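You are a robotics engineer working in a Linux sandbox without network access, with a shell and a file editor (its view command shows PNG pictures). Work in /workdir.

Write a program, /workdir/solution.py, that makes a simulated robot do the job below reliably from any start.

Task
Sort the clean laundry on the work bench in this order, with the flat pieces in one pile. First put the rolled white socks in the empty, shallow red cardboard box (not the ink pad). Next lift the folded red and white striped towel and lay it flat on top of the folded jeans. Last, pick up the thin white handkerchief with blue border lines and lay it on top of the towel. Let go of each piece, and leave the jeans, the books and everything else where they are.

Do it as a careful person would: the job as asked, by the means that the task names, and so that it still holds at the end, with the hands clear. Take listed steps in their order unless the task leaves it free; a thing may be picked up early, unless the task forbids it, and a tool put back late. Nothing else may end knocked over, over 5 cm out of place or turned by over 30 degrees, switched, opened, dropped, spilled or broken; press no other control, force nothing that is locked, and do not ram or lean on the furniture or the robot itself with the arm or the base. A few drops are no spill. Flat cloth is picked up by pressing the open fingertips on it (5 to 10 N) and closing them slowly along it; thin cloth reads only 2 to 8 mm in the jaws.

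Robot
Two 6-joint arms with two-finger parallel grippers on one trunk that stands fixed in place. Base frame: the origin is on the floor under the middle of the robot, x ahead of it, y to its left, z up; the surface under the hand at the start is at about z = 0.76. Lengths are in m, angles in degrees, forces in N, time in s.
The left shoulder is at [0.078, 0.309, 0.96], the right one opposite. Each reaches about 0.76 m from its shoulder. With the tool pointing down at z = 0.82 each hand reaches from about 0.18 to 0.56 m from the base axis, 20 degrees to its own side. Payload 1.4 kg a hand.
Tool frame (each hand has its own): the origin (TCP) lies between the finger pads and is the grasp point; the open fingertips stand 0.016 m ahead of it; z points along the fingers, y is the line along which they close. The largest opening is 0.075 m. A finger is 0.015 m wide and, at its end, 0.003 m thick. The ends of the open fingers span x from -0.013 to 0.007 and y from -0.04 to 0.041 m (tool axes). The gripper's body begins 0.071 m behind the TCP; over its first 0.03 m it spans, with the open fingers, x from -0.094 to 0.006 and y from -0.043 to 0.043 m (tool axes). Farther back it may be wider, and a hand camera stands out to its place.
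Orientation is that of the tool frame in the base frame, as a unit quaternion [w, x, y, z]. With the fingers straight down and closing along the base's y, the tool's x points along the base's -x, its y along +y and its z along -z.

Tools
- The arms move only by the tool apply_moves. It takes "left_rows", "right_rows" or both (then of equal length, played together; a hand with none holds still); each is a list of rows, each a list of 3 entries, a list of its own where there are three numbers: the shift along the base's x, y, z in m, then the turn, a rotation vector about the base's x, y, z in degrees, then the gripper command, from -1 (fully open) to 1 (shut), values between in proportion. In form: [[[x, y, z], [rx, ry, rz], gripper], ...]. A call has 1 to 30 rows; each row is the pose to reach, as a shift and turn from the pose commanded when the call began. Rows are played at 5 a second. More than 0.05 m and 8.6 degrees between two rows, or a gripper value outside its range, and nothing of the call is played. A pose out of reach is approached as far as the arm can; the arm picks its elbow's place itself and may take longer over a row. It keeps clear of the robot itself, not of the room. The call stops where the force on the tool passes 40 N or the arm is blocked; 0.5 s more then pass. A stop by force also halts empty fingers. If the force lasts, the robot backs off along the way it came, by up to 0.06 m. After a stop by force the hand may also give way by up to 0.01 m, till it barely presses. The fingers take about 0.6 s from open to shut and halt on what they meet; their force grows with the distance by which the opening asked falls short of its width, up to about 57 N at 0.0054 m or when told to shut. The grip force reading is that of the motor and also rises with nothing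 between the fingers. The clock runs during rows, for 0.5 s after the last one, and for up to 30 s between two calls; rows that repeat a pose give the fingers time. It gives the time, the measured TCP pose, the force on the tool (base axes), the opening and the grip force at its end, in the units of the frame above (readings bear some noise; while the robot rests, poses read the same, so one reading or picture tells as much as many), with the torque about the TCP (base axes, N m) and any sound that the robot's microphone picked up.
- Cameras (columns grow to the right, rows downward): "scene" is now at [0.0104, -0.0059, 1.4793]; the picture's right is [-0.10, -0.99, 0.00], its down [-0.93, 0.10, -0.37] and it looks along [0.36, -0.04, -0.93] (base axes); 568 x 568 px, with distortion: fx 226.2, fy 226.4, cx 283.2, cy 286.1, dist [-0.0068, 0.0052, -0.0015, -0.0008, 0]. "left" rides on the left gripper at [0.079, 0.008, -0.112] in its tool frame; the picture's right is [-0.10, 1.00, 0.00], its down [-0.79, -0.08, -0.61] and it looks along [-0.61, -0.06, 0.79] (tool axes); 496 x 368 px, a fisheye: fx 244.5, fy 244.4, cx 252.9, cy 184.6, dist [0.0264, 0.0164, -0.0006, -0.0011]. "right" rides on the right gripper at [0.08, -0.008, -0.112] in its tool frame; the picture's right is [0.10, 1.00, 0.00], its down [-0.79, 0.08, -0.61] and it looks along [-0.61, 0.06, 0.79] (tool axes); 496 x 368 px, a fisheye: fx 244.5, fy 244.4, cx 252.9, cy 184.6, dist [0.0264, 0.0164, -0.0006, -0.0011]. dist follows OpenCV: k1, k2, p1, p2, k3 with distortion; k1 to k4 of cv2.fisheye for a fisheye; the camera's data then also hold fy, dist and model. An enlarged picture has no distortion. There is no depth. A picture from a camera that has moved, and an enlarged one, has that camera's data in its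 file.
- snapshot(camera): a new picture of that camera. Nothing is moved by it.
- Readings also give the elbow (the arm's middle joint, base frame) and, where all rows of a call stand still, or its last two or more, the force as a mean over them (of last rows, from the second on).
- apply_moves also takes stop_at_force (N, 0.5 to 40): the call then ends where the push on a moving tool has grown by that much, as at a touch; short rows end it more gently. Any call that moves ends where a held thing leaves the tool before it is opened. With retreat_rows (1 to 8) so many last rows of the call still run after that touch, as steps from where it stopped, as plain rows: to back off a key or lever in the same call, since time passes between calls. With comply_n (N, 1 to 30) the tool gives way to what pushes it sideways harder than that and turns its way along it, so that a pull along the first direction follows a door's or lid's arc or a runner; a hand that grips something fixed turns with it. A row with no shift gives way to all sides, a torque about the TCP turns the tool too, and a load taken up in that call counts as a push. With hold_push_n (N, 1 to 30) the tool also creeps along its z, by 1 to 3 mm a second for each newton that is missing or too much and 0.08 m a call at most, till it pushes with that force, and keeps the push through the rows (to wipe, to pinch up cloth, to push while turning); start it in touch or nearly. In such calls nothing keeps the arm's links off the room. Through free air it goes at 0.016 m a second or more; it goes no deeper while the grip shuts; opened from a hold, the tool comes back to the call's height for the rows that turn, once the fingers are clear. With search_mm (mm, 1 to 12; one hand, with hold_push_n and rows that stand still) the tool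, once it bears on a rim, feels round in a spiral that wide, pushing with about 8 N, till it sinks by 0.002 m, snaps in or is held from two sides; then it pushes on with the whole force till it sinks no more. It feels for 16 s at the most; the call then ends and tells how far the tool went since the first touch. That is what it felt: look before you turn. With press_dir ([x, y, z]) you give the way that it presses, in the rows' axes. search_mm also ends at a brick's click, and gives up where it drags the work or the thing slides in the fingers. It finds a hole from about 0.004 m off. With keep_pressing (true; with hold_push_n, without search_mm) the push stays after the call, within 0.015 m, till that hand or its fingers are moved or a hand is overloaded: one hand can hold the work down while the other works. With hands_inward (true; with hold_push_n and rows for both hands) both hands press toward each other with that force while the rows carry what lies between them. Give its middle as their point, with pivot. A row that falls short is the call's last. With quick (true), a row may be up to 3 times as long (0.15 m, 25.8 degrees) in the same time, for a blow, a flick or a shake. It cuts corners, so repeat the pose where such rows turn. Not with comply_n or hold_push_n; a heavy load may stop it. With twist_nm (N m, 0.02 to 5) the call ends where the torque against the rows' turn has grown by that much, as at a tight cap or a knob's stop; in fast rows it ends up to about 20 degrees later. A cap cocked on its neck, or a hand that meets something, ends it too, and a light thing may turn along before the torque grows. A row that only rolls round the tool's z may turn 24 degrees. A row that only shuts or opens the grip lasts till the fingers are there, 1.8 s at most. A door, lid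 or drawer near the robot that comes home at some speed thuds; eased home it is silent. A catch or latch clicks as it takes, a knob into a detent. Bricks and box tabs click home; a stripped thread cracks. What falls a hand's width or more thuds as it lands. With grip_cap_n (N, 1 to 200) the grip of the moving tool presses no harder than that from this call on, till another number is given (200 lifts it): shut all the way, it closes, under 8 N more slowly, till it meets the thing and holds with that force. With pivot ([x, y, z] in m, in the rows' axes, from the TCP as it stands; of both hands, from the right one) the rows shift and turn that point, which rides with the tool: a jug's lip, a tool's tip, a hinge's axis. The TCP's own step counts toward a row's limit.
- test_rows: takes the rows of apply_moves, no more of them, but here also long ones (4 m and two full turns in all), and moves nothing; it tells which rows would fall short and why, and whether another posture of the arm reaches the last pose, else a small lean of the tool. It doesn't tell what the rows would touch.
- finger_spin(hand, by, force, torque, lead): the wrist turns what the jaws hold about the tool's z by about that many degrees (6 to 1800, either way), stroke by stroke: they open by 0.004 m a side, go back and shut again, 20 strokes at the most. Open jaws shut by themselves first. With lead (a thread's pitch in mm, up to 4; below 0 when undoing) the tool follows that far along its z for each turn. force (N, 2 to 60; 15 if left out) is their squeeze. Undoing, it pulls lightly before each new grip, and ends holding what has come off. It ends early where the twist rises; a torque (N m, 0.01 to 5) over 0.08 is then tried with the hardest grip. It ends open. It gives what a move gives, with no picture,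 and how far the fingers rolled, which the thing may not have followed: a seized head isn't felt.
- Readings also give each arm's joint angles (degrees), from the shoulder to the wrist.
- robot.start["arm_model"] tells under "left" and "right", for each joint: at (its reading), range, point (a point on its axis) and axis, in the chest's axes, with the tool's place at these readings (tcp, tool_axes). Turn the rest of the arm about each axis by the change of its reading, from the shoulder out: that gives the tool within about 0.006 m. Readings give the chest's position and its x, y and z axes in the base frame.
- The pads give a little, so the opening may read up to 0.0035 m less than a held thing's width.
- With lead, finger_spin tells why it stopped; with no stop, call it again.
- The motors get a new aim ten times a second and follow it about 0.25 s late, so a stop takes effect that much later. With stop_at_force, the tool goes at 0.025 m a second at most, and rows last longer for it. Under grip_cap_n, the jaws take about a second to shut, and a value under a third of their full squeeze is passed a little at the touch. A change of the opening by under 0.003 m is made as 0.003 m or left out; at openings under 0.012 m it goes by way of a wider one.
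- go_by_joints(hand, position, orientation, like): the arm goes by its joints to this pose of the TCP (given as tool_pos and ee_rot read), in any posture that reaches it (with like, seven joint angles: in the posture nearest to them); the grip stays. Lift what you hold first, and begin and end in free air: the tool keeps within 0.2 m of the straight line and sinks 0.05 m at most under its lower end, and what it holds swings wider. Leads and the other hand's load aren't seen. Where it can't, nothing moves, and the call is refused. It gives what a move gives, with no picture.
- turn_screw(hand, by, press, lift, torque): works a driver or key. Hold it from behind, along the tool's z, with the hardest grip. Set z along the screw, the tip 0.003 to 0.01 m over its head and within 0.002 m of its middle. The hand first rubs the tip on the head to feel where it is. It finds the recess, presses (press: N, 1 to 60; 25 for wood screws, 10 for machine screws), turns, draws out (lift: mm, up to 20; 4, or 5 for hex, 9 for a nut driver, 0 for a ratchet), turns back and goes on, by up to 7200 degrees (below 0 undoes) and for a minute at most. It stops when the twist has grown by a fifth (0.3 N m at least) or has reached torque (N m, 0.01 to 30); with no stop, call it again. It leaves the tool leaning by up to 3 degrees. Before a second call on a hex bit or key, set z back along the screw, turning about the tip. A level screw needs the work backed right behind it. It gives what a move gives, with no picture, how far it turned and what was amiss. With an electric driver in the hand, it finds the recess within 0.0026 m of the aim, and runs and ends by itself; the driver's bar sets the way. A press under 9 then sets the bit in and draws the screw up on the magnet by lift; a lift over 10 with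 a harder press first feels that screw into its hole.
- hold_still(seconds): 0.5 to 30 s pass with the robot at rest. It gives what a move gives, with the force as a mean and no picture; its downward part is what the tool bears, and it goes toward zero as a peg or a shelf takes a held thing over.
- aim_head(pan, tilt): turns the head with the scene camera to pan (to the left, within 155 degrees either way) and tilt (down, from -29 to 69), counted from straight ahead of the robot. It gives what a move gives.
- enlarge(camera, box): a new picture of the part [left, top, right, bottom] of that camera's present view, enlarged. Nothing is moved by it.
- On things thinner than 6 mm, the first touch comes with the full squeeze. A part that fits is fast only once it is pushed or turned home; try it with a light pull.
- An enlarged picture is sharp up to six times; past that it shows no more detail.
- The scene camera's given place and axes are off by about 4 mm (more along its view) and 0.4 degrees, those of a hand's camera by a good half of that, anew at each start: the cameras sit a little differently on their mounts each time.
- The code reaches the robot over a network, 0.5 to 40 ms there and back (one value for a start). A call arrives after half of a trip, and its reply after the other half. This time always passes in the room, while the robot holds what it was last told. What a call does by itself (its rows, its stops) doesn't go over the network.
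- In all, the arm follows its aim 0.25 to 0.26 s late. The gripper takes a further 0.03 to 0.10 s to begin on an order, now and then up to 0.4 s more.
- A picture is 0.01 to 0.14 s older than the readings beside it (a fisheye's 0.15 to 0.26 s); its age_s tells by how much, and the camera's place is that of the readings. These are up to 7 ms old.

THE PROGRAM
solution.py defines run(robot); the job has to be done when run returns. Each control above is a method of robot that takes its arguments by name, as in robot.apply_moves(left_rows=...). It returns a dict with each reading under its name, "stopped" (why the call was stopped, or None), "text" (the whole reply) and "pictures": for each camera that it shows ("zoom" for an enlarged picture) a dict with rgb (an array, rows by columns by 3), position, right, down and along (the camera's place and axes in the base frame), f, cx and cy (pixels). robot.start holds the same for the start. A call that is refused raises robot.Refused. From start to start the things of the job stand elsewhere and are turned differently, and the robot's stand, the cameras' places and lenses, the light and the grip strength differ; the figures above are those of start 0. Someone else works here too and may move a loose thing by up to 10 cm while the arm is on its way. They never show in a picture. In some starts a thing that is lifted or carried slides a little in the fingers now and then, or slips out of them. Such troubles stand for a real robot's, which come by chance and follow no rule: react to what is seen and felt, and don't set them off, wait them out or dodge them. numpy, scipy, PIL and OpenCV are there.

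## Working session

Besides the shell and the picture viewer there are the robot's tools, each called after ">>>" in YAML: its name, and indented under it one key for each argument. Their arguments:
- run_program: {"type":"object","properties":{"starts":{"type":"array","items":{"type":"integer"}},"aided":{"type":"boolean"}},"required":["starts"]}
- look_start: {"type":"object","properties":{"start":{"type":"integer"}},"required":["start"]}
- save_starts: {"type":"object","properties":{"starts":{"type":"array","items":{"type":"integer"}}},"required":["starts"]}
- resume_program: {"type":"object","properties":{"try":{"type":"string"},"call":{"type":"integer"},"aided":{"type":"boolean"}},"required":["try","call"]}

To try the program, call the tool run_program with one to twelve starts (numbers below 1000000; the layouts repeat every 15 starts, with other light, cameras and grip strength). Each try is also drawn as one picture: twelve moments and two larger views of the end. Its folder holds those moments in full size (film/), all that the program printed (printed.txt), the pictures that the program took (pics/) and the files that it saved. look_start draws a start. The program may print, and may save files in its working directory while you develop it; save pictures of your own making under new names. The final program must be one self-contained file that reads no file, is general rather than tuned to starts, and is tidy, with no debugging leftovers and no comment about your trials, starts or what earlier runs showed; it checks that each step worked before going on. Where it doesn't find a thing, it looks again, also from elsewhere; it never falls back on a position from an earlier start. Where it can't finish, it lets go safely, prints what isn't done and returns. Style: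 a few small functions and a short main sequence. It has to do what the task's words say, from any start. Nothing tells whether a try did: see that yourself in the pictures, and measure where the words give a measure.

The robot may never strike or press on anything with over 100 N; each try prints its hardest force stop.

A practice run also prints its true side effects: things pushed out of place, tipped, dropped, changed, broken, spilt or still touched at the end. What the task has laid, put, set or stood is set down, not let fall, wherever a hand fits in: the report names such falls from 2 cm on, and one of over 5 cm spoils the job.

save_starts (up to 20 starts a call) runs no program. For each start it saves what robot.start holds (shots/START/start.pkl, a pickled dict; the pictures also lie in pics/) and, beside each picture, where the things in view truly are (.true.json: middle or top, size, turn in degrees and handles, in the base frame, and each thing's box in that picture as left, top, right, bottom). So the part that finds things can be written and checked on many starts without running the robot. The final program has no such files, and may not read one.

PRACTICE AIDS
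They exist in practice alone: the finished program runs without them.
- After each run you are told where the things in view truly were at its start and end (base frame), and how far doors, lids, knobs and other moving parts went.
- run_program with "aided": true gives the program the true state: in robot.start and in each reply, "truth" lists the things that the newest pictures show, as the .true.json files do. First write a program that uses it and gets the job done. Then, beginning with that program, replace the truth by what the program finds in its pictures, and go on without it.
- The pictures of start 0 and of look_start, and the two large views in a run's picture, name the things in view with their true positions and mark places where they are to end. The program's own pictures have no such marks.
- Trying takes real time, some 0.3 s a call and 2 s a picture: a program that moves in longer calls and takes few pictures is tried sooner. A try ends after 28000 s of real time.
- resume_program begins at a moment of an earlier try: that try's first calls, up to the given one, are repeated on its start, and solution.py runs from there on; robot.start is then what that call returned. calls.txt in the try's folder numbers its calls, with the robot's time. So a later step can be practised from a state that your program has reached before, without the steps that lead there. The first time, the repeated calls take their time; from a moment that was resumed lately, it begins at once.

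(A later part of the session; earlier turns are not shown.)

>>> run_program:
  starts: [87,90,101]
  aided: true

```text
start 87: the program ran to its end; ended at 109 s after 123 calls; force stops 0; side effects: none; picture: runs/025_start87/film.png
truly, at the start (base frame, m): rolled socks middle [0.333, 0.416, 0.79], turned 129.0 degrees; red box top [0.29, 0.216, 0.764], turned -77.0 degrees; folded tea towel middle [0.38, -0.333, 0.858], turned -89.0 degrees; folded jeans middle [0.416, -0.024, 0.776], turned -89.0 degrees; handkerchief middle [0.568, 0.292, 0.779], its own corners [[0.441, 0.415, 0.779], [0.447, 0.167, 0.78], [0.695, 0.175, 0.779], [0.69, 0.416, 0.781]], 100% lying open; red card box middle [0.29, 0.216, 0.773], turned -77.0 degrees; book middle [0.39, -0.324, 0.835], turned -89.0 degrees; book middle [0.39, -0.324, 0.805], turned -89.0 degrees; book middle [0.39, -0.324, 0.775], turned -89.0 degrees; left bench drawer middle [0.371, 0.301, 0.645], slid to 0.0 (shut 0.0, open 0.32); table ironing board middle [0.566, 0.393, 0.769], turned -89.0 degrees; right bench drawer middle [0.379, -0.309, 0.645], slid to 0.0 (shut 0.0, open 0.32); sponge middle [0.666, 0.019, 0.776]; iron heat dial middle [0.639, 0.53, 0.909], turned to 0.0 degrees (shut 0.0, open 270.0)
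truly, at the end (base frame, m): rolled socks middle [0.283, 0.218, 0.794], turned -172.0 degrees; folded tea towel middle [0.4, -0.177, 0.833], turned -98.0 degrees; folded jeans middle [0.416, -0.024, 0.776], turned -89.0 degrees; handkerchief middle [0.568, 0.292, 0.779], its own corners [[0.441, 0.415, 0.779], [0.447, 0.167, 0.78], [0.695, 0.175, 0.779], [0.69, 0.416, 0.781]], 100% lying open; recipe card middle [0.247, -0.546, 0.761], turned -89.0 degrees; recipe card middle [0.352, -0.545, 0.761], turned -89.0 degrees; book middle [0.39, -0.324, 0.835], turned -89.0 degrees; book middle [0.39, -0.324, 0.805], turned -89.0 degrees; red card box middle [0.291, 0.215, 0.773], turned -77.0 degrees; book middle [0.39, -0.324, 0.775], turned -89.0 degrees; cassette middle [0.486, -0.473, 0.764], turned -99.0 degrees; cassette middle [0.483, -0.603, 0.764], turned -81.0 degrees; sponge middle [0.666, 0.019, 0.776]; rubber stamp middle [0.638, -0.231, 0.799], turned -89.0 degrees; cassette middle [0.573, -0.597, 0.764], turned -94.0 degrees
truly, parts that move: left bench drawer slides from 0 (shut) to 320 (open) mm: 0 at the start, 0 to 0 on the way, 0 at the end; right bench drawer slides from 0 (shut) to 320 (open) mm: 0 at the start, 0 to 0 on the way, 0 at the end; iron heat dial turns from 0 (shut) to 270 (open) degrees: 0 at the start, 0 to 0 on the way, 0 at the end; disc player play key slides from 0 (shut) to 2 (open) mm: -0 at the start, -0 to -0 on the way, -0 at the end; disc player open catch slides from 0 (shut) to 6 (open) mm: -0 at the start, -0 to -0 on the way, -0 at the end; disc player skip key slides from 0 (shut) to 2 (open) mm: -0 at the start, -0 to -0 on the way, -0 at the end
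Attempt given up: test drop in put_socks
Attempt given up: test drop in lay_towel
Attempt given up: cannot see the jeans
Attempt given up: cannot see the jeans
Attempt given up: cannot see the jeans
Attempt given up: cannot see the jeans
Attempt given up: cannot see the jeans
Attempt given up: cannot see the jeans
Not done: towel onto the jeans, handkerchief onto the towel

start 90: the program ran to its end; ended at 171 s after 141 calls; force stops 0; side effects: none; picture: runs/025_start90/film.png
truly, at the start (base frame, m): rolled socks middle [0.379, 0.4, 0.79], turned -140.0 degrees; red box top [0.373, 0.214, 0.764], turned -162.0 degrees; folded tea towel middle [0.416, -0.457, 0.858], turned -90.0 degrees; folded jeans middle [0.444, -0.179, 0.776], turned 95.0 degrees; handkerchief middle [0.607, 0.167, 0.779], its own corners [[0.481, 0.291, 0.779], [0.485, 0.042, 0.78], [0.733, 0.049, 0.779], [0.73, 0.29, 0.781]], 100% lying open; book middle [0.426, -0.448, 0.835], turned -90.0 degrees; book middle [0.426, -0.448, 0.805], turned -90.0 degrees; book middle [0.426, -0.448, 0.775], turned -90.0 degrees; red card box middle [0.373, 0.214, 0.773], turned -162.0 degrees; rubber stamp middle [0.675, -0.357, 0.799], turned -90.0 degrees; right bench drawer middle [0.415, -0.434, 0.645], slid to 0.0 (shut 0.0, open 0.32); iron middle [0.68, 0.408, 0.921], turned -98.0 degrees; iron heat dial middle [0.68, 0.404, 0.909], turned to 0.0 degrees (shut 0.0, open 270.0); sponge middle [0.704, -0.107, 0.776]; table ironing board middle [0.606, 0.268, 0.769], turned -90.0 degrees
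truly, at the end (base frame, m): rolled socks middle [0.36, 0.247, 0.795], turned 111.0 degrees; red box top [0.377, 0.237, 0.764], turned -165.0 degrees; folded tea towel middle [0.423, -0.298, 0.831], turned -89.0 degrees; folded jeans middle [0.444, -0.179, 0.776], turned 95.0 degrees; handkerchief middle [0.607, 0.167, 0.779], its own corners [[0.481, 0.291, 0.779], [0.485, 0.042, 0.78], [0.733, 0.049, 0.779], [0.73, 0.29, 0.781]], 100% lying open; book middle [0.426, -0.449, 0.835], turned -90.0 degrees; book middle [0.426, -0.449, 0.805], turned -90.0 degrees; recipe card middle [0.282, -0.669, 0.761], turned -90.0 degrees; book middle [0.426, -0.449, 0.775], turned -90.0 degrees; recipe card middle [0.387, -0.669, 0.761], turned -90.0 degrees; red card box middle [0.377, 0.237, 0.773], turned -165.0 degrees; cassette middle [0.522, -0.598, 0.764], turned -100.0 degrees; right bench drawer middle [0.415, -0.434, 0.645], slid to 0.0 (shut 0.0, open 0.32)
truly, parts that move: right bench drawer slides from 0 (shut) to 320 (open) mm: 0 at the start, 0 to 0 on the way, 0 at the end; iron heat dial turns from 0 (shut) to 270 (open) degrees: 0 at the start, 0 to 0 on the way, 0 at the end; left bench drawer slides from 0 (shut) to 320 (open) mm: 0 at the start, 0 to 0 on the way, 0 at the end; disc player play key slides from 0 (shut) to 2 (open) mm: -0 at the start, -0 to -0 on the way, -0 at the end; disc player skip key slides from 0 (shut) to 2 (open) mm: -0 at the start, -0 to -0 on the way, -0 at the end; disc player open catch slides from 0 (shut) to 6 (open) mm: -0 at the start, -0 to -0 on the way, -0 at the end
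Attempt given up: test drop in put_socks
Attempt given up: test drop in lay_towel
Not done: towel onto the jeans, handkerchief onto the towel

start 101: the program ran to its end; ended at 116 s after 131 calls; force stops 0; side effects: none; picture: runs/025_start101/film.png
truly, at the start (base frame, m): rolled socks middle [0.396, 0.263, 0.79], turned -132.0 degrees; red box top [0.397, 0.12, 0.764], turned -98.0 degrees; folded tea towel middle [0.413, -0.429, 0.858], turned -95.0 degrees; folded jeans middle [0.481, -0.125, 0.776], turned -95.0 degrees; handkerchief middle [0.663, 0.174, 0.779], its own corners [[0.55, 0.309, 0.779], [0.53, 0.062, 0.78], [0.778, 0.045, 0.779], [0.798, 0.285, 0.781]], 100% lying open; red card box middle [0.397, 0.12, 0.773], turned -98.0 degrees; book middle [0.424, -0.421, 0.835], turned -95.0 degrees; book middle [0.424, -0.421, 0.805], turned -95.0 degrees; book middle [0.424, -0.421, 0.775], turned -95.0 degrees; left bench drawer middle [0.469, 0.203, 0.645], slid to 0.0 (shut 0.0, open 0.32); right bench drawer middle [0.415, -0.405, 0.645], slid to 0.0 (shut 0.0, open 0.32)
truly, at the end (base frame, m): rolled socks middle [0.377, 0.121, 0.794], turned 175.0 degrees; folded tea towel middle [0.466, -0.277, 0.835], turned -77.0 degrees; folded jeans middle [0.481, -0.125, 0.776], turned -95.0 degrees; handkerchief middle [0.663, 0.174, 0.779], its own corners [[0.55, 0.309, 0.779], [0.53, 0.062, 0.78], [0.778, 0.045, 0.779], [0.798, 0.285, 0.781]], 100% lying open; recipe card middle [0.26, -0.627, 0.761], turned -95.0 degrees; book middle [0.425, -0.421, 0.835], turned -95.0 degrees; book middle [0.424, -0.421, 0.805], turned -95.0 degrees; red card box middle [0.397, 0.108, 0.773], turned -97.0 degrees; recipe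 card middle [0.365, -0.636, 0.761], turned -95.0 degrees; book middle [0.424, -0.421, 0.775], turned -95.0 degrees; cassette middle [0.505, -0.579, 0.764], turned -105.0 degrees; cassette middle [0.489, -0.708, 0.764], turned -87.0 degrees; sponge middle [0.733, -0.107, 0.776]; right bench drawer middle [0.415, -0.405, 0.645], slid to 0.0 (shut 0.0, open 0.32); rubber stamp middle [0.681, -0.353, 0.799], turned -95.0 degrees
truly, parts that move: left bench drawer slides from 0 (shut) to 320 (open) mm: 0 at the start, 0 to 0 on the way, 0 at the end; right bench drawer slides from 0 (shut) to 320 (open) mm: 0 at the start, 0 to 0 on the way, 0 at the end; iron heat dial turns from 0 (shut) to 270 (open) degrees: 0 at the start, 0 to 0 on the way, 0 at the end; disc player play key slides from 0 (shut) to 2 (open) mm: -0 at the start, -0 to -0 on the way, -0 at the end; disc player open catch slides from 0 (shut) to 6 (open) mm: -0 at the start, -0 to -0 on the way, -0 at the end; disc player skip key slides from 0 (shut) to 2 (open) mm: -0 at the start, -0 to -0 on the way, -0 at the end
Attempt given up: test drop in put_socks
Attempt given up: test drop in lay_towel
Attempt given up: cannot see the jeans
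Attempt given up: cannot see the jeans
Attempt given up: cannot see the jeans
Attempt given up: cannot see the jeans
Attempt given up: cannot see the jeans
Attempt given up: cannot see the jeans
Not done: towel onto the jeans, handkerchief onto the towel
```

```bash
cd /workdir/runs; for d in 025_*; do echo "# $d"; grep "DROP\|TRUE\|None\|!" $d/log.txt | sed 1,5d | cut -c1-130 | tr -s ' '; done
```

```text
# 025_start101
 TRUE 04_left_socks rolled socks [0.444, 0.248, 0.79] -146.0 2 
DROP put_socks
 ! stopped in row 2 (left hand): the held thing left the tool; the commanded pose is now the measured one
 TRUE 07_zoom_socks rolled socks [0.408, 0.203, 0.791] 172.0 19 
 TRUE 07_zoom_socks red box [0.397, 0.107, 0.764] -98.0 
 TRUE 11_zoom_socks rolled socks [0.38, 0.122, 0.838] 175.0 14 
 TRUE 13_zoom_socks rolled socks [0.377, 0.121, 0.794] 175.0 0 
DROP lay_towel
 ! left hand out of reach, approached as far as the arm can: row 3 (row 3: joint 6 at its end (1 is at the shoulder); short by 
 TRUE 18_zoom_towel folded tea towel [0.466, -0.277, 0.835] -77.0 23 
 find_jeans None
 find_jeans None
 find_jeans None
 ! left hand out of reach, approached as far as the arm can: row 1 (row 1: joint 6 at its end (1 is at the shoulder); short by 
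 find_jeans None
 find_jeans None
 find_jeans None
 ! left hand out of reach, approached as far as the arm can: row 1 (row 1: joint 6 at its end (1 is at the shoulder); short by 
 find_jeans None
 find_jeans None
 find_jeans None
 ! left hand out of reach, approached as far as the arm can: row 1 (row 1: joint 6 at its end (1 is at the shoulder); short by 
 find_jeans None
 find_jeans None
 find_jeans None
 ! left hand out of reach, approached as far as the arm can: row 1 (row 1: joint 6 at its end (1 is at the shoulder); short by 
 find_jeans None
 find_jeans None
 find_jeans None
 ! left hand out of reach, approached as far as the arm can: row 1 (row 1: joint 6 at its end (1 is at the shoulder); short by 
 find_jeans None
 find_jeans None
 find_jeans None
# 025_start87
DROP put_socks
 TRUE 05_zoom_socks rolled socks [0.32, 0.382, 0.79] 170.0 157 
 TRUE 09_zoom_socks rolled socks [0.281, 0.218, 0.837] -171.0 178 
 TRUE 11_zoom_socks rolled socks [0.283, 0.218, 0.794] -172.0 180 
DROP lay_towel
 ! left hand out of reach, approached as far as the arm can: row 3 (row 3: joint 6 at its end (1 is at the shoulder); short by 
 TRUE 16_zoom_towel folded tea towel [0.4, -0.177, 0.833] -98.0 25 
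 find_jeans None
 find_jeans None
 find_jeans None
 ! left hand out of reach, approached as far as the arm can: row 1 (row 1: joint 6 at its end (1 is at the shoulder); short by 
 find_jeans None
 find_jeans None
 find_jeans None
 ! left hand out of reach, approached as far as the arm can: row 1 (row 1: joint 6 at its end (1 is at the shoulder); short by 
 find_jeans None
 find_jeans None
 find_jeans None
 ! left hand out of reach, approached as far as the arm can: row 1 (row 1: joint 6 at its end (1 is at the shoulder); short by 
 find_jeans None
 find_jeans None
 find_jeans None
 ! left hand out of reach, approached as far as the arm can: row 1 (row 1: joint 6 at its end (1 is at the shoulder); short by 
 find_jeans None
 find_jeans None
 find_jeans None
 ! left hand out of reach, approached as far as the arm can: row 1 (row 1: joint 6 at its end (1 is at the shoulder); short by 
 find_jeans None
 find_jeans None
 find_jeans None
# 025_start90
DROP put_socks
 ! stopped in row 2 (left hand): the held thing left the tool; the commanded pose is now the measured one
 ! stopped in row 1 (left hand): the held thing left the tool; the commanded pose is now the measured one
 TRUE 05_zoom_socks rolled socks [0.369, 0.288, 0.803] 160.0 28 
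 TRUE 05_zoom_socks red box [0.378, 0.238, 0.764] -164.0 
 TRUE 09_zoom_socks rolled socks [0.366, 0.237, 0.851] 109.0 25 
 TRUE 11_zoom_socks rolled socks [0.36, 0.247, 0.795] 111.0 19 
DROP lay_towel
 TRUE 16_zoom_towel folded tea towel [0.414, -0.334, 0.844] -79.0 33 
 TRUE 18_zoom_towel folded tea towel [0.418, -0.311, 0.834] -89.0 28 
 TRUE 20_zoom_towel folded tea towel [0.421, -0.298, 0.831] -89.0 25 
```

```bash
cd /workdir/dev; cat mk.sh; for f in head.py see.py tw.py look.py; do echo "#### $f"; cat $f; done
```

```text
#!/bin/sh
cd /workdir/dev; cat head.py see.py tw.py look.py arm.py steps.py "$@" > ../solution.py; python3 -c "import ast;ast.parse(open('../solution.py').read())"; wc -l ../solution.py
#### head.py
"""Socks into the red box, towel onto the jeans, handkerchief onto the towel."""
from collections import namedtuple
from itertools import product

import cv2
import numpy as np
from scipy.ndimage import map_coordinates
from scipy.optimize import least_squares
from scipy.spatial.transform import Rotation

# Heights above the floor and sizes (m).
BENCH, BOARD, BOX_RIM, JEANS_TOP, BOOKS_TOP = 0.76, 0.778, 0.786, 0.792, 0.85
TOWEL_THICK, TOWEL_HALF, SOCKS_RADIUS, HANKIE_SIDE = 0.017, 0.08, 0.03, 0.25
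TIP = 0.016  # the fingertips stand this far ahead of the TCP
CLOTH_GRIP = 0.0006  # shut jaws that read less than this are empty
OPEN, SHUT, JAW_SPAN = -1.0, 1.0, 0.075
ATTEMPTS = 6
UP = np.array([0.0, 0.0, 1.0])
SHOULDER = np.array([0.06, 0.3, 0.96])  # the left arm's first axis; the right one mirrors it
WRIST_TO_TIP = [0.044, 0.0, 0.24]  # in tool axes
EASY_REACH = 0.52  # from shoulder to wrist, with the elbow still bent

CELL = 0.002  # pictures are redrawn as a plan of the bench with cells of this size
PLAN = np.dstack(np.meshgrid(np.arange(0.12, 0.92, CELL), np.arange(-0.7, 0.7, CELL), 0.0))

Thing = namedtuple("Thing", "centre yaw length width outline")


class Setback(Exception):
    """An attempt has to be given up; the step may be tried again."""


def heading(yaw):
    return np.array([np.cos(np.radians(yaw)), np.sin(np.radians(yaw)), 0.0])


def spin(v, yaw):
    return Rotation.from_euler("z", yaw, degrees=True).apply(v)


def bearing(v):
    return np.degrees(np.arctan2(v[1], v[0]))


def nearest(yaw, to, period):
    """The angle nearest to `to` that equals `yaw` modulo `period`."""
    return to + (yaw - to + period / 2) % period - period / 2


def at_height(p, z):
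    return np.array([p[0], p[1], z])


def apart(p, q):
    return np.hypot(p[0] - q[0], p[1] - q[1])


def lies_within(thing, place, along, across):
    """Whether the thing's middle is that near to the place's, along and across the place."""
    return all(abs(spin(thing.centre - place.centre, -place.yaw)[:2]) < [along, across])


def attitude(yaw, pitch=0.0, roll=0.0):
    """Fingers down, pitched toward the heading `yaw`, then rolled about their own axis."""
    return Rotation.from_euler("ZYZ", [yaw, 180 - pitch, roll], degrees=True)
#### see.py


def project(picture, points):
    """Pixel positions of base-frame points."""
    x, y, z = ((points - picture["position"]) @ picture[axis] for axis in ("right", "down", "along"))
    radius = np.hypot(x, y) + 1e-9
    angle = np.minimum(np.arctan2(radius, z), 1.5)
    if picture.get("model") == "fisheye":
        spread = angle * np.polyval([*picture["dist"][::-1], 1], angle ** 2)
    else:
        spread = np.tan(angle)
    return np.stack([x, y], -1) * (picture["f"] * spread / radius)[..., None] + [picture["cx"], picture["cy"]]


def colours(picture):
    """Log lightness, redness and blueness, balanced on the bench's wood so that white has no tint."""
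    r, g, b = cv2.split(np.log(cv2.GaussianBlur(picture["rgb"].astype(np.float32), (0, 0), 0.7) + 4))
    tones = np.dstack([g, r - g, b - g])
    wood = (g > 4.2) & (r - g > 0.15) & (r - g < 0.55) & (b - g < -0.25)
    if not wood.any():
        raise Setback("the bench is not in view")
    return tones - np.median(tones[wood], axis=0) + np.float32([0, 0.23, -0.35])


def plan_view(pictures, z):
    """Lightness, redness and blueness of the plan's cells at height z; NaN where unseen."""
    view = np.full(PLAN.shape, np.nan, np.float32)
    for picture in pictures:
        pixels = project(picture, PLAN + UP * z).astype(np.float32)
        seen = cv2.remap(colours(picture), pixels, None, cv2.INTER_LINEAR, borderValue=[np.nan] * 3)
        view = np.where(np.isnan(view), seen, view)
    return cv2.split(view)


def morph(layer, operation, size):
    disc = cv2.getStructuringElement(cv2.MORPH_ELLIPSE, (round(size / CELL) | 1,) * 2)
    return cv2.morphologyEx(np.nan_to_num(layer), operation, disc)


def patches(mask, z, join, trim):
    """The mask's patches, with gaps up to `join` bridged and parts thinner than `trim` cut off."""
    mask = morph(morph(mask.astype(np.uint8), cv2.MORPH_CLOSE, join), cv2.MORPH_OPEN, trim)
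    things = []
    for outline in cv2.findContours(mask, cv2.RETR_EXTERNAL, cv2.CHAIN_APPROX_NONE)[0]:
        middle, (a, b), yaw = cv2.minAreaRect(outline)
        centre = PLAN[0, 0] + at_height(np.multiply(middle, CELL), z)
        things.append(Thing(centre, yaw + 90 * (b > a), (max(a, b) + 1) * CELL, (min(a, b) + 1) * CELL, outline))
    return things


def share(mask, thing, border=False):
    """The part of a patch, or of a band along its border, that the mask covers."""
    area = cv2.drawContours(np.zeros(mask.shape, np.uint8), [thing.outline], 0, 1, 25 if border else cv2.FILLED)
    return mask[area > 0].mean()


def misfit(thing, length, width):
    return max(abs(thing.length / length - 1), abs(thing.width / width - 1))


def best_fit(things, length, width, tolerance):
    fits = [thing for thing in things if misfit(thing, length, width) < tolerance]
    return min(fits, key=lambda thing: misfit(thing, length, width), default=None)


def find_socks(pictures, near=SHOULDER, within=0.56):
    """A pale roll that wood or the red box surrounds; stricter masks part it from pale neighbours."""
    z = BENCH + SOCKS_RADIUS
    light, red, blue = plan_view(pictures, z)
    warmth, green = red - blue, -red - blue
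    pale = (warmth < 0.3) & (green < 0.11) & (light > -0.7)
    socks, best = None, 0.22
    for strict in (True, warmth < 0.2, green < 0.08, green < 0.05, red > 0, warmth < 0.1, light > 0.05, light > 0.3):
        for thing in patches(pale & strict, z, 0.008, 0.024):
            if misfit(thing, 0.105, 0.063) < 0.3 and apart(thing.centre, near) < within:
                score = share(warmth > 0.3, thing, border=True) - misfit(thing, 0.105, 0.063)
                if score > best:
                    socks, best = thing, score + 0.05
    return socks


def find_box(pictures, tolerance=0.25):
    light, red, blue = plan_view(pictures, BOX_RIM)
    return best_fit(patches((red > 0.6) & (blue > 0.02), BOX_RIM, 0.006, 0.006), 0.173, 0.116, tolerance)


def find_jeans(pictures):
    light, red, blue = plan_view(pictures, JEANS_TOP)
    denim = (blue - red - 0.4 * light > 0.12) & (blue > 0.05) & (abs(red + 0.05) < 0.13) & (light > -0.7)
    return best_fit(patches(denim, JEANS_TOP, 0.006, 0.014), 0.34, 0.255, 0.2)


def find_towel(pictures):
    """A square of red stripes; its apparent size tells whether it lies high or low."""
    things = []
    for z in (BOOKS_TOP, JEANS_TOP):
        light, red, blue = plan_view(pictures, z + TOWEL_THICK)
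        stripes = (red > 0.45) & (blue < 0.04) & (light > -1.25)
        things += [t for t in patches(stripes, z + TOWEL_THICK / 2, 0.026, 0.03) if share(light > 0, t) > 0.08]
    return best_fit(things, 0.162, 0.157, 0.25)


def find_hankie(pictures, z):
    """Thin blue lines, with the white cloth around them."""
    light, red, blue = plan_view(pictures, z)
    whiteness = np.nan_to_num(light - 2 * abs(blue - red), nan=-1)
    cloth = morph(whiteness, cv2.MORPH_CLOSE, 0.018)
    lines = (cloth > 0.05) & (cloth - whiteness > 0.3) & (blue - red > 0.08) & (abs(red + 0.15) < 0.2)
    if not lines.any():
        return None
    white = (whiteness > np.median(cloth[lines]) - 0.16) & (morph(red, cv2.MORPH_CLOSE, 0.018) < 0.3)
    things = [t for t in patches(white | lines, z, 0.018, 0.018) if t.width > 0.06 and share(lines, t) > 0.02]
    return max(things, key=lambda t: cv2.contourArea(t.outline), default=None)
#### tw.py


def towel_red(light, red, blue):
    return np.nan_to_num(np.clip((red - 0.15) / 0.45, 0, 1) * (blue > -0.22) * (light + red > -0.55))


def towel_offset(picture, overhead, towel, tip):
    """How far the towel's point `tip` seems shifted to a hand's camera.

    The stripes seen from overhead are laid over the hand's picture, coarsely first and then finely.
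    """
    top = towel.centre[2] + TOWEL_THICK / 2
    pattern, seen = towel_red(*plan_view(overhead, top)), towel_red(*cv2.split(colours(picture)))
    axes = np.array([heading(towel.yaw), heading(towel.yaw + 90)])
    near = abs((PLAN - towel.centre) @ axes.T).max(-1) < TOWEL_HALF + 0.015
    points = PLAN[near] + UP * top - tip

    def mismatch(pose, wanted, layer):
        pixels = project(picture, Rotation.from_rotvec(pose[3:]).apply(points) + tip + pose[:3])
        return np.r_[map_coordinates(layer, pixels.T[::-1], order=1, mode="nearest") - wanted, pose[3:] * 40]

    def refine(pose, blur):
        layers = cv2.GaussianBlur(pattern, (0, 0), blur)[near], cv2.GaussianBlur(seen, (0, 0), 1.5 * blur)
        return least_squares(mismatch, pose, args=layers, x_scale=0.01, ftol=1e-4)

    coarse = refine(np.zeros(6), 7).x
    fits = [refine(coarse + np.r_[axes[1] * shift, 0, 0, 0], 1) for shift in (-0.02, -0.01, 0, 0.01, 0.02)]
    fit = min(fits, key=lambda f: f.cost)
    return fit.x[:3] if np.mean(fit.fun ** 2) < 0.1 else None
#### look.py


def overview(robot):
    """Two enlarged pictures of the head camera that together cover the bench."""
    lens = robot.start["pictures"]["scene"]
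    halves = np.array([[-0.88, -0.55, 0.1, 0.43], [-0.1, -0.55, 0.88, 0.43]])
    boxes = (halves * lens["f"] + [lens["cx"], lens["cy"]] * 2).clip(0, len(lens["rgb"]) - 1)
    return [robot.enlarge(camera="scene", box=box)["pictures"]["zoom"] for box in boxes.astype(int).tolist()]


def survey(robot, **finders):
    """Pictures of the bench and the named things in them, from other head poses if need be."""
    for pan, tilt in ((0, 60), (14, 54), (-14, 66)):
        robot.aim_head(pan=pan, tilt=tilt)
        pictures = overview(robot)
        found = {name: find(pictures) for name, find in finders.items()}
        if all(found.values()):
            return pictures, *found.values()
    raise Setback("cannot see the " + " or the ".join(name for name in found if not found[name]))
```

```bash
cd /workdir/dev; for f in arm.py steps.py spy.py x4.py; do echo "#### $f"; cat $f; done; ls ../runs | tail -20
```

```text
#### arm.py


class Arm:
    def __init__(self, robot, side):
        self.robot, self.side, self.grip = robot, side, OPEN
        self.sign = 1 if side == "left" else -1
        self.shoulder = SHOULDER * [1, self.sign, 1]
        self.read(robot.start)

    def read(self, reply):
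        w, x, y, z = reply[self.side + "_ee_rot"]
        self.rot = Rotation.from_quat([x, y, z, w])
        self.pos = np.array(reply[self.side + "_tool_pos"])
        self.width = reply[self.side + "_grip_width"]

    def look(self):
        return self.robot.snapshot(camera=self.side)["pictures"][self.side]

    def row(self, pos, rot, grip, part=1.0):
        turn = (rot * self.rot.inv()).as_rotvec(degrees=True)
        return [((pos - self.pos) * part).tolist(), (turn * part).tolist(), self.grip + (grip - self.grip) * part]

    def go(self, pos=None, rot=None, grip=None, step=0.035, rows=1, **options):
        """Move in a straight line to a pose; returns why it stopped early, or None."""
        pos = self.pos if pos is None else np.asarray(pos, float)
        rot = self.rot if rot is None else rot
        grip = self.grip if grip is None else grip
        turn = np.degrees((rot * self.rot.inv()).magnitude())
        n = min(30, int(np.ceil(max(rows, np.linalg.norm(pos - self.pos) / step, turn / 7))))
        path = [self.row(pos, rot, grip, k / n) for k in range(1, n + 1)]
        reply = self.robot.apply_moves(**{self.side + "_rows": path}, **options)
        self.grip = grip
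        self.read(reply)
        return reply["stopped"]

    def move(self, pos, rot=None, **options):
        """Like go, for moves that have to arrive."""
        stopped = self.go(pos, rot, **options)
        if stopped:
            raise Setback(stopped)

    def settle(self, pos, rot, **options):
        """Move to a pose and take up what the soft joints fall short by."""
        self.move(pos, rot, **options)
        if np.linalg.norm(pos - self.pos) > 0.003:
            self.move(pos, rot)

    def press(self, depth):
        """Go down until the hand lags its command by `depth`; each 0.003 m pushes with about 1 N."""
        lag = 0.0
        while depth - lag > 0.003 and self.pos[2] > BENCH - 0.02:
            before, down = self.pos[2], depth - lag
            if self.go(self.pos - UP * down, step=0.006):
                break
            lag += down - (before - self.pos[2])

    def shut(self, rows, **options):
        for _ in range(3):
            if not self.go(grip=SHUT, rows=rows, **options):
                break

    def let_go(self, width):
        self.go(grip=max(OPEN, 1 - 2 * width / JAW_SPAN), rows=4)
        if self.width < width - 0.005:
            self.go(rows=3)

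    def check_hold(self, least):
        if self.width < least:
            raise Setback("nothing is in the hand")

    def reaches(self, poses):
        rows = [self.row(pos, rot, self.grip) for pos, rot in poses]
        reply = self.robot.test_rows(**{self.side + "_rows": rows})
        return not any("fall short" in key for key in reply)

    def radial(self, p):
        return bearing(p - self.shoulder)

    def from_above(self, tip, yaw):
        """The most upright pose with level fingertips at `tip` that leaves the elbow bent."""
        for pitch in range(int(np.clip((tip[2] - 0.93) * 280, 10, 60)), 85):
            rot = attitude(yaw, pitch)
            wrist = tip - rot.apply(WRIST_TO_TIP)
            if np.linalg.norm(wrist - self.shoulder) < EASY_REACH:
                break
        return tip - rot.apply(UP * TIP), rot

    def park(self):
        """Set down what is still held, rise and swing out of the head camera's view."""
        rest = [0.22, 0.5 * self.sign, 1.02]
        if self.grip == SHUT and self.width > CLOTH_GRIP:
            self.press(0.015)
            self.let_go(self.width + 0.028)
        if self.pos[2] < 0.95:
            self.go(at_height(self.pos - heading(self.radial(self.pos)) * 0.02, 0.98))
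        if np.linalg.norm(self.pos - rest) > 0.03:
            self.go(rest, attitude(35 * self.sign, 12), OPEN, step=0.045, grip_cap_n=200)
#### steps.py


def pick_socks(arm, socks):
    """Come down on the socks, following them with the hand's camera."""
    height = 0.13
    for _ in range(6):
        arm.settle(socks.centre + UP * height, attitude(nearest(socks.yaw, arm.radial(socks.centre), 180)))
        seen = find_socks([arm.look()], socks.centre, 0.15) or socks
        moved, socks = apart(seen.centre, socks.centre), seen
        if height < 0.1 and moved < 0.008:
            break
        height = 0.13 if moved > 0.03 else 0.07
    arm.settle(socks.centre, attitude(nearest(socks.yaw, bearing(-arm.rot.apply([1, 0, 0])), 180)), step=0.015)
    arm.shut(6, grip_cap_n=25)
    arm.check_hold(0.03)


def put_socks(arm, box):
    low = arm.pos[2]
    arm.move(arm.pos + UP * 0.055, step=0.02)
    for _ in range(3):
        rot = attitude(nearest(box.yaw, arm.radial(box.centre), 180))
        arm.settle(at_height(box.centre, low + 0.048), rot, step=0.03)
        arm.check_hold(0.03)
        seen = find_box(overview(arm.robot), 0.12) or find_box([arm.look()], 0.4)
        if not seen or apart(seen.centre, box.centre) < (0.015 if seen.length > 0.155 else 0.035):
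            break
        box = seen
    arm.settle(at_height(box.centre, low + 0.002), rot, step=0.012)
    arm.let_go(0.071)
    arm.move(arm.pos + UP * 0.1, step=0.025)


def pick_towel(left, right, towel, overhead):
    """Take the towel by the edge that overhangs the books; returns the arm and its error of position."""
    ahead = heading(nearest(towel.yaw, 0, 90))
    tip = towel.centre - ahead * (TOWEL_HALF - 0.016) + np.cross(UP, ahead) * 0.036
    if apart(tip, left.shoulder) < 0.745:
        arm, yaw = left, bearing(ahead) - 82
        back, view = heading(yaw) * 0.07 + ahead * 0.008, ahead * 0.075 + UP * 0.1
        arm.move([0.42, 0.05, 1.0], attitude(-45, 65, 45))
    else:
        tip = towel.centre - ahead * (TOWEL_HALF - 0.02)
        arm, yaw = right, right.radial(tip) + 55
        back, view = heading(yaw) * 0.05, UP * 0.09
        arm.move([0.36, -0.45, 1.0], attitude(10, 55, 45))
    rot = attitude(yaw, 75, 90)
    grasp = tip - rot.apply(UP * TIP)
    arm.settle(grasp - back + view, rot, grip=0.6)
    error = towel_offset(arm.look(), overhead, towel, tip)
    if error is None:
        raise Setback("the towel is not where it was seen")
    arm.settle(grasp + error - back, rot, grip=-0.8, step=0.025)
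    arm.settle(grasp + error, rot, step=0.015)
    arm.shut(6)
    arm.check_hold(0.004)
    return arm, error


def lay_towel(arm, error, towel, jeans):
    yaw = bearing(arm.rot.apply(UP))
    hold = spin(at_height(towel.centre + error - arm.pos, 0), -yaw)
    arm.move(arm.pos + UP * 0.06, step=0.015)
    arm.check_hold(0.004)
    ahead = nearest(jeans.yaw, 0, 180)
    turns = (-80, -72, -64, -56) if arm.side == "left" else (22, 30, 38, 14)
    for forward, pitch, turn in product((0, 0.015, 0.03), (57, 50), turns):
        rot = attitude(ahead + turn, pitch, 90)
        place = jeans.centre + heading(ahead) * forward - spin(hold, ahead + turn) + UP * 0.02 + 0.7 * error
        out = place - rot.apply(UP * 0.05)
        if arm.reaches([(p, rot) for p in (place + UP * 0.1, place, out, place - [0.01, 0, 0])]):
            break
    arm.move(at_height(place, arm.pos[2]), attitude(ahead + turn, 70, 90), step=0.025)
    arm.move(place + UP * 0.09, rot, step=0.02)
    arm.move(place + UP * 0.075, rot)
    arm.go(place, rot, step=0.008, grip_cap_n=5)  # the loose grip lets the towel pivot flat
    arm.let_go(0.038)
    arm.go(out, rot, step=0.008)
    arm.move(at_height(arm.pos, 1.0), attitude(ahead + turn / 2, 50, 45))


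def slide_towel(arm, towel, jeans):
    """Press on a towel that lies beside its place and draw it to the middle of the jeans."""
    yaw = arm.radial(towel.centre)
    arm.move(*arm.from_above(at_height(towel.centre, 0.96), yaw), grip=0.0)
    arm.settle(*arm.from_above(towel.centre + UP * 0.04, yaw))
    arm.press(0.018)
    arm.move(arm.pos + at_height(jeans.centre - towel.centre, 0), step=0.008)


def pinch(arm, tip, yaw):
    """Press the open fingertips on cloth and shut them; the right one leads, to push up a fold."""
    arm.move(*arm.from_above(at_height(tip, 0.92), yaw))
    pos, rot = arm.from_above(tip + UP * 0.037, yaw)
    arm.settle(pos, Rotation.from_rotvec(heading(yaw) * 6, degrees=True) * rot)
    arm.press(0.024)
    arm.shut(10)


def carry_cloth(arm, tips, yaw):
    for tip in tips:
        arm.check_hold(CLOTH_GRIP)
        arm.move(*arm.from_above(tip, yaw), step=0.018)


def set_cloth_down(arm, tips, yaw):
    carry_cloth(arm, tips, yaw)
    arm.let_go(0.038)
    arm.move(*arm.from_above(tips[-1] + UP * 0.12, yaw), step=0.02)


def pick_hankie(arm, hankie):
    """Lift a flat handkerchief by its near right corner, a crumpled one by the middle; returns the grip's offset."""
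    yaw, offset = arm.radial(hankie.centre), 0.0
    if misfit(hankie, HANKIE_SIDE, HANKIE_SIDE) < 0.1:
        yaw, offset = nearest(hankie.yaw + 45, yaw - 20, 90), 0.1
    tip = hankie.centre + heading(yaw - 90) * offset
    pinch(arm, tip, yaw)
    carry_cloth(arm, [tip + UP * height for height in (0.08, 0.17, 0.19 + offset)], yaw)
    return offset


def lay_hankie(arm, offset, towel):
    """Lower the hanging cloth while drawing it across the towel, so that it spreads behind the hand."""
    yaw = arm.radial(towel.centre)
    end = towel.centre + heading(yaw) * 0.01 + heading(yaw - 90) * (offset + 0.008)
    slope = ((0.32, 0.16 + offset), (0.27, 0.15), (0.16, 0.06), (0, 0.028))
    set_cloth_down(arm, [end - heading(yaw - 90) * behind + UP * height for behind, height in slope], yaw)


def centre_hankie(arm, hankie, towel):
    """Draw a handkerchief that lies partly on the towel to the towel's middle."""
    yaw = arm.radial(towel.centre)
    pinch(arm, hankie.centre, yaw)
    set_cloth_down(arm, [hankie.centre + UP * 0.03, towel.centre + UP * 0.03], yaw)


class Job:
    """Each step looks whether its piece lies in place and tells; if not, and if it may act, it makes one attempt."""

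    def __init__(self, robot):
        self.robot, self.left, self.right = robot, Arm(robot, "left"), Arm(robot, "right")
        self.towel = None

    def socks_into_box(self, act):
        _, socks, box = survey(self.robot, socks=find_socks, box=find_box)
        done = lies_within(socks, box, 0.045, 0.033)
        if act and not done:
            pick_socks(self.left, socks)
            put_socks(self.left, box)
        return done

    def towel_onto_jeans(self, act):
        pictures, towel, jeans = survey(self.robot, towel=find_towel, jeans=find_jeans)
        self.towel, done = towel, lies_within(towel, jeans, 0.07, 0.04)
        if act and not done:
            if lies_within(towel, jeans, 0.17, 0.2):
                slide_towel(self.right, towel, jeans)
            else:
                lay_towel(*pick_towel(self.left, self.right, towel, pictures), towel, jeans)
        return done

    def hankie_onto_towel(self, act):
        _, hankie = survey(self.robot, handkerchief=self.locate_hankie)
        distance = apart(hankie.centre, self.towel.centre)
        if act and distance > 0.12:
            lay_hankie(self.left, pick_hankie(self.left, hankie), self.towel)
        elif act and distance > 0.04:
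            centre_hankie(self.left, hankie, self.towel)
        return distance <= 0.04

    def locate_hankie(self, pictures):
        hankie = find_hankie(pictures, JEANS_TOP + TOWEL_THICK)
        return hankie if hankie and apart(hankie.centre, self.towel.centre) < 0.15 else find_hankie(pictures, BOARD)

    def complete(self, step):
        for attempt in range(ATTEMPTS + 1):
            try:
                self.left.park()
                self.right.park()
                if step(act=attempt < ATTEMPTS):
                    return True
            except (Setback, self.robot.Refused) as reason:
                print("Attempt given up:", reason)
        return False


def run(robot):
    job = Job(robot)
    todo = {"socks into the box": job.socks_into_box,
            "towel onto the jeans": job.towel_onto_jeans,
            "handkerchief onto the towel": job.hankie_onto_towel}
    for name, step in list(todo.items()):
        if not job.complete(step):
            print("Not done:", ", ".join(todo))
            return
        del todo[name]
    print("The laundry is sorted.")
#### spy.py


import pickle
def log(*a):
    with open('log.txt','a') as f: f.write(' '.join(str(x) for x in a)+'\n')
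np.set_printoptions(precision=3,suppress=True,linewidth=200)
class Spy:
    def __init__(s,r):
        s._r=r; s.start=r.start; s.Refused=r.Refused; s.T={}; s.n=0; s.tag=''; s.state=None
        if 'scene' not in (s.start.get('pictures') or {}): s.start=dict(s.start,pictures=r.snapshot(camera='scene')['pictures'])
    def __getattr__(s,name):
        def f(**kw):
            import sys
            r=getattr(s._r,name)(**kw)
            extra=[ln[:200] for ln in r['text'].split('\n') if 'joints allow' not in ln and not ln.startswith(('clock','left_','right_','chest','head'))]
            if name=='apply_moves':
                for h in ('left','right'):
                    if h+'_rows' not in kw: continue
                    rows=kw[h+'_rows']
                    log(f"t={r['clock']:.1f} {h[0]} n={len(rows)} d={np.array(rows[-1][0])} g={rows[-1][2]:.1f} -> {np.array(r[h+'_tool_pos'])} F{r[h+'_ft_force']} w={r[h+'_grip_width']} q{[int(x) for x in r[h+'_joint angles']]}",*['\n    ! '+e for e in extra])
            elif name=='test_rows': log('   test',extra)
            if r.get('pictures') and name in('snapshot','enlarge'):
                for k,p in r['pictures'].items():
                    fr=sys._getframe(1); tag=s.tag
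                    while fr and not tag:
                        tag=next((w for w in('socks','towel','hankie','box') if w in fr.f_code.co_name),''); fr=fr.f_back
                    s.n+=1; nm=f'{s.n:02d}_{k}_{tag}'; cv2.imwrite(nm+'.png',p['rgb'][...,::-1]); q={a:b for a,b in p.items() if a!='rgb'}; q['truth']=r.get('truth'); q['state']=s.state; pickle.dump(q,open(nm+'.pkl','wb')); log('   pic',nm)
                for t in r.get('truth') or []:
                    if t['name']=='red box': t=dict(t,centre=t['top'])
                    if t['name'] in ('rolled socks','red box','folded jeans','folded tea towel','handkerchief'):
                        o=s.T.get(t['name']); s.T[t['name']]=t
                        if o is None or np.linalg.norm(np.subtract(o['centre'],t['centre']))>.002: log('      TRUE',nm,t['name'],t['centre'],t.get('yaw',''),t.get('tilt',''),t.get('lies_open',''))
            if name=='apply_moves': s.state={k:v for k,v in r.items() if k.startswith(('left_','right_'))}
            return r
        return f
def _trace(name):
    f=globals()[name]
    def g(*a,**k):
        t=f(*a,**k); log('   ',name,(t.centre,round(t.yaw),round(t.length,3),round(t.width,3)) if isinstance(t,Thing) else t); return t
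    globals()[name]=g
for _n in list(globals()):
    if _n.startswith('find_') or _n in('towel_offset',): _trace(_n)
_run=run
def run(robot): _run(Spy(robot))
#### x4.py


DROPS={'put_socks':(1,0.6),'lay_towel':(1,0.45),'lay_hankie':(2,0.6)}
_move=Arm.move; _cnt={}
def move2(s,pos,rot=None,**k):
    import sys
    fr=sys._getframe(1); names=[]
    while fr: names.append(fr.f_code.co_name); fr=fr.f_back
    for n in list(DROPS):
        if n in names:
            _cnt[n]=_cnt.get(n,-1)+1
            if _cnt[n]==DROPS[n][0]:
                f=DROPS.pop(n)[1]; rot=s.rot if rot is None else rot
                _move(s,s.pos+(pos-s.pos)*f,Rotation.from_rotvec((rot*s.rot.inv()).as_rotvec()*f)*s.rot,**k)
                log('DROP',n)
                s.go(grip=OPEN,rows=2)
                if n=='lay_towel': s.go(s.pos-s.rot.apply(UP*.04),step=.045)
                s.go(grip=SHUT,rows=2)
                raise Setback('test drop in '+n)
    _move(s,pos,rot,**k)
Arm.move=move2
019_start84
019_start86
019_start88
020_start86
021_start79
022_start86
023_start79
024_start101
024_start85
024_start87
024_start89
024_start90
024_start91
024_start92
024_start93
024_start95
024_start99
025_start101
025_start87
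025_start90
```

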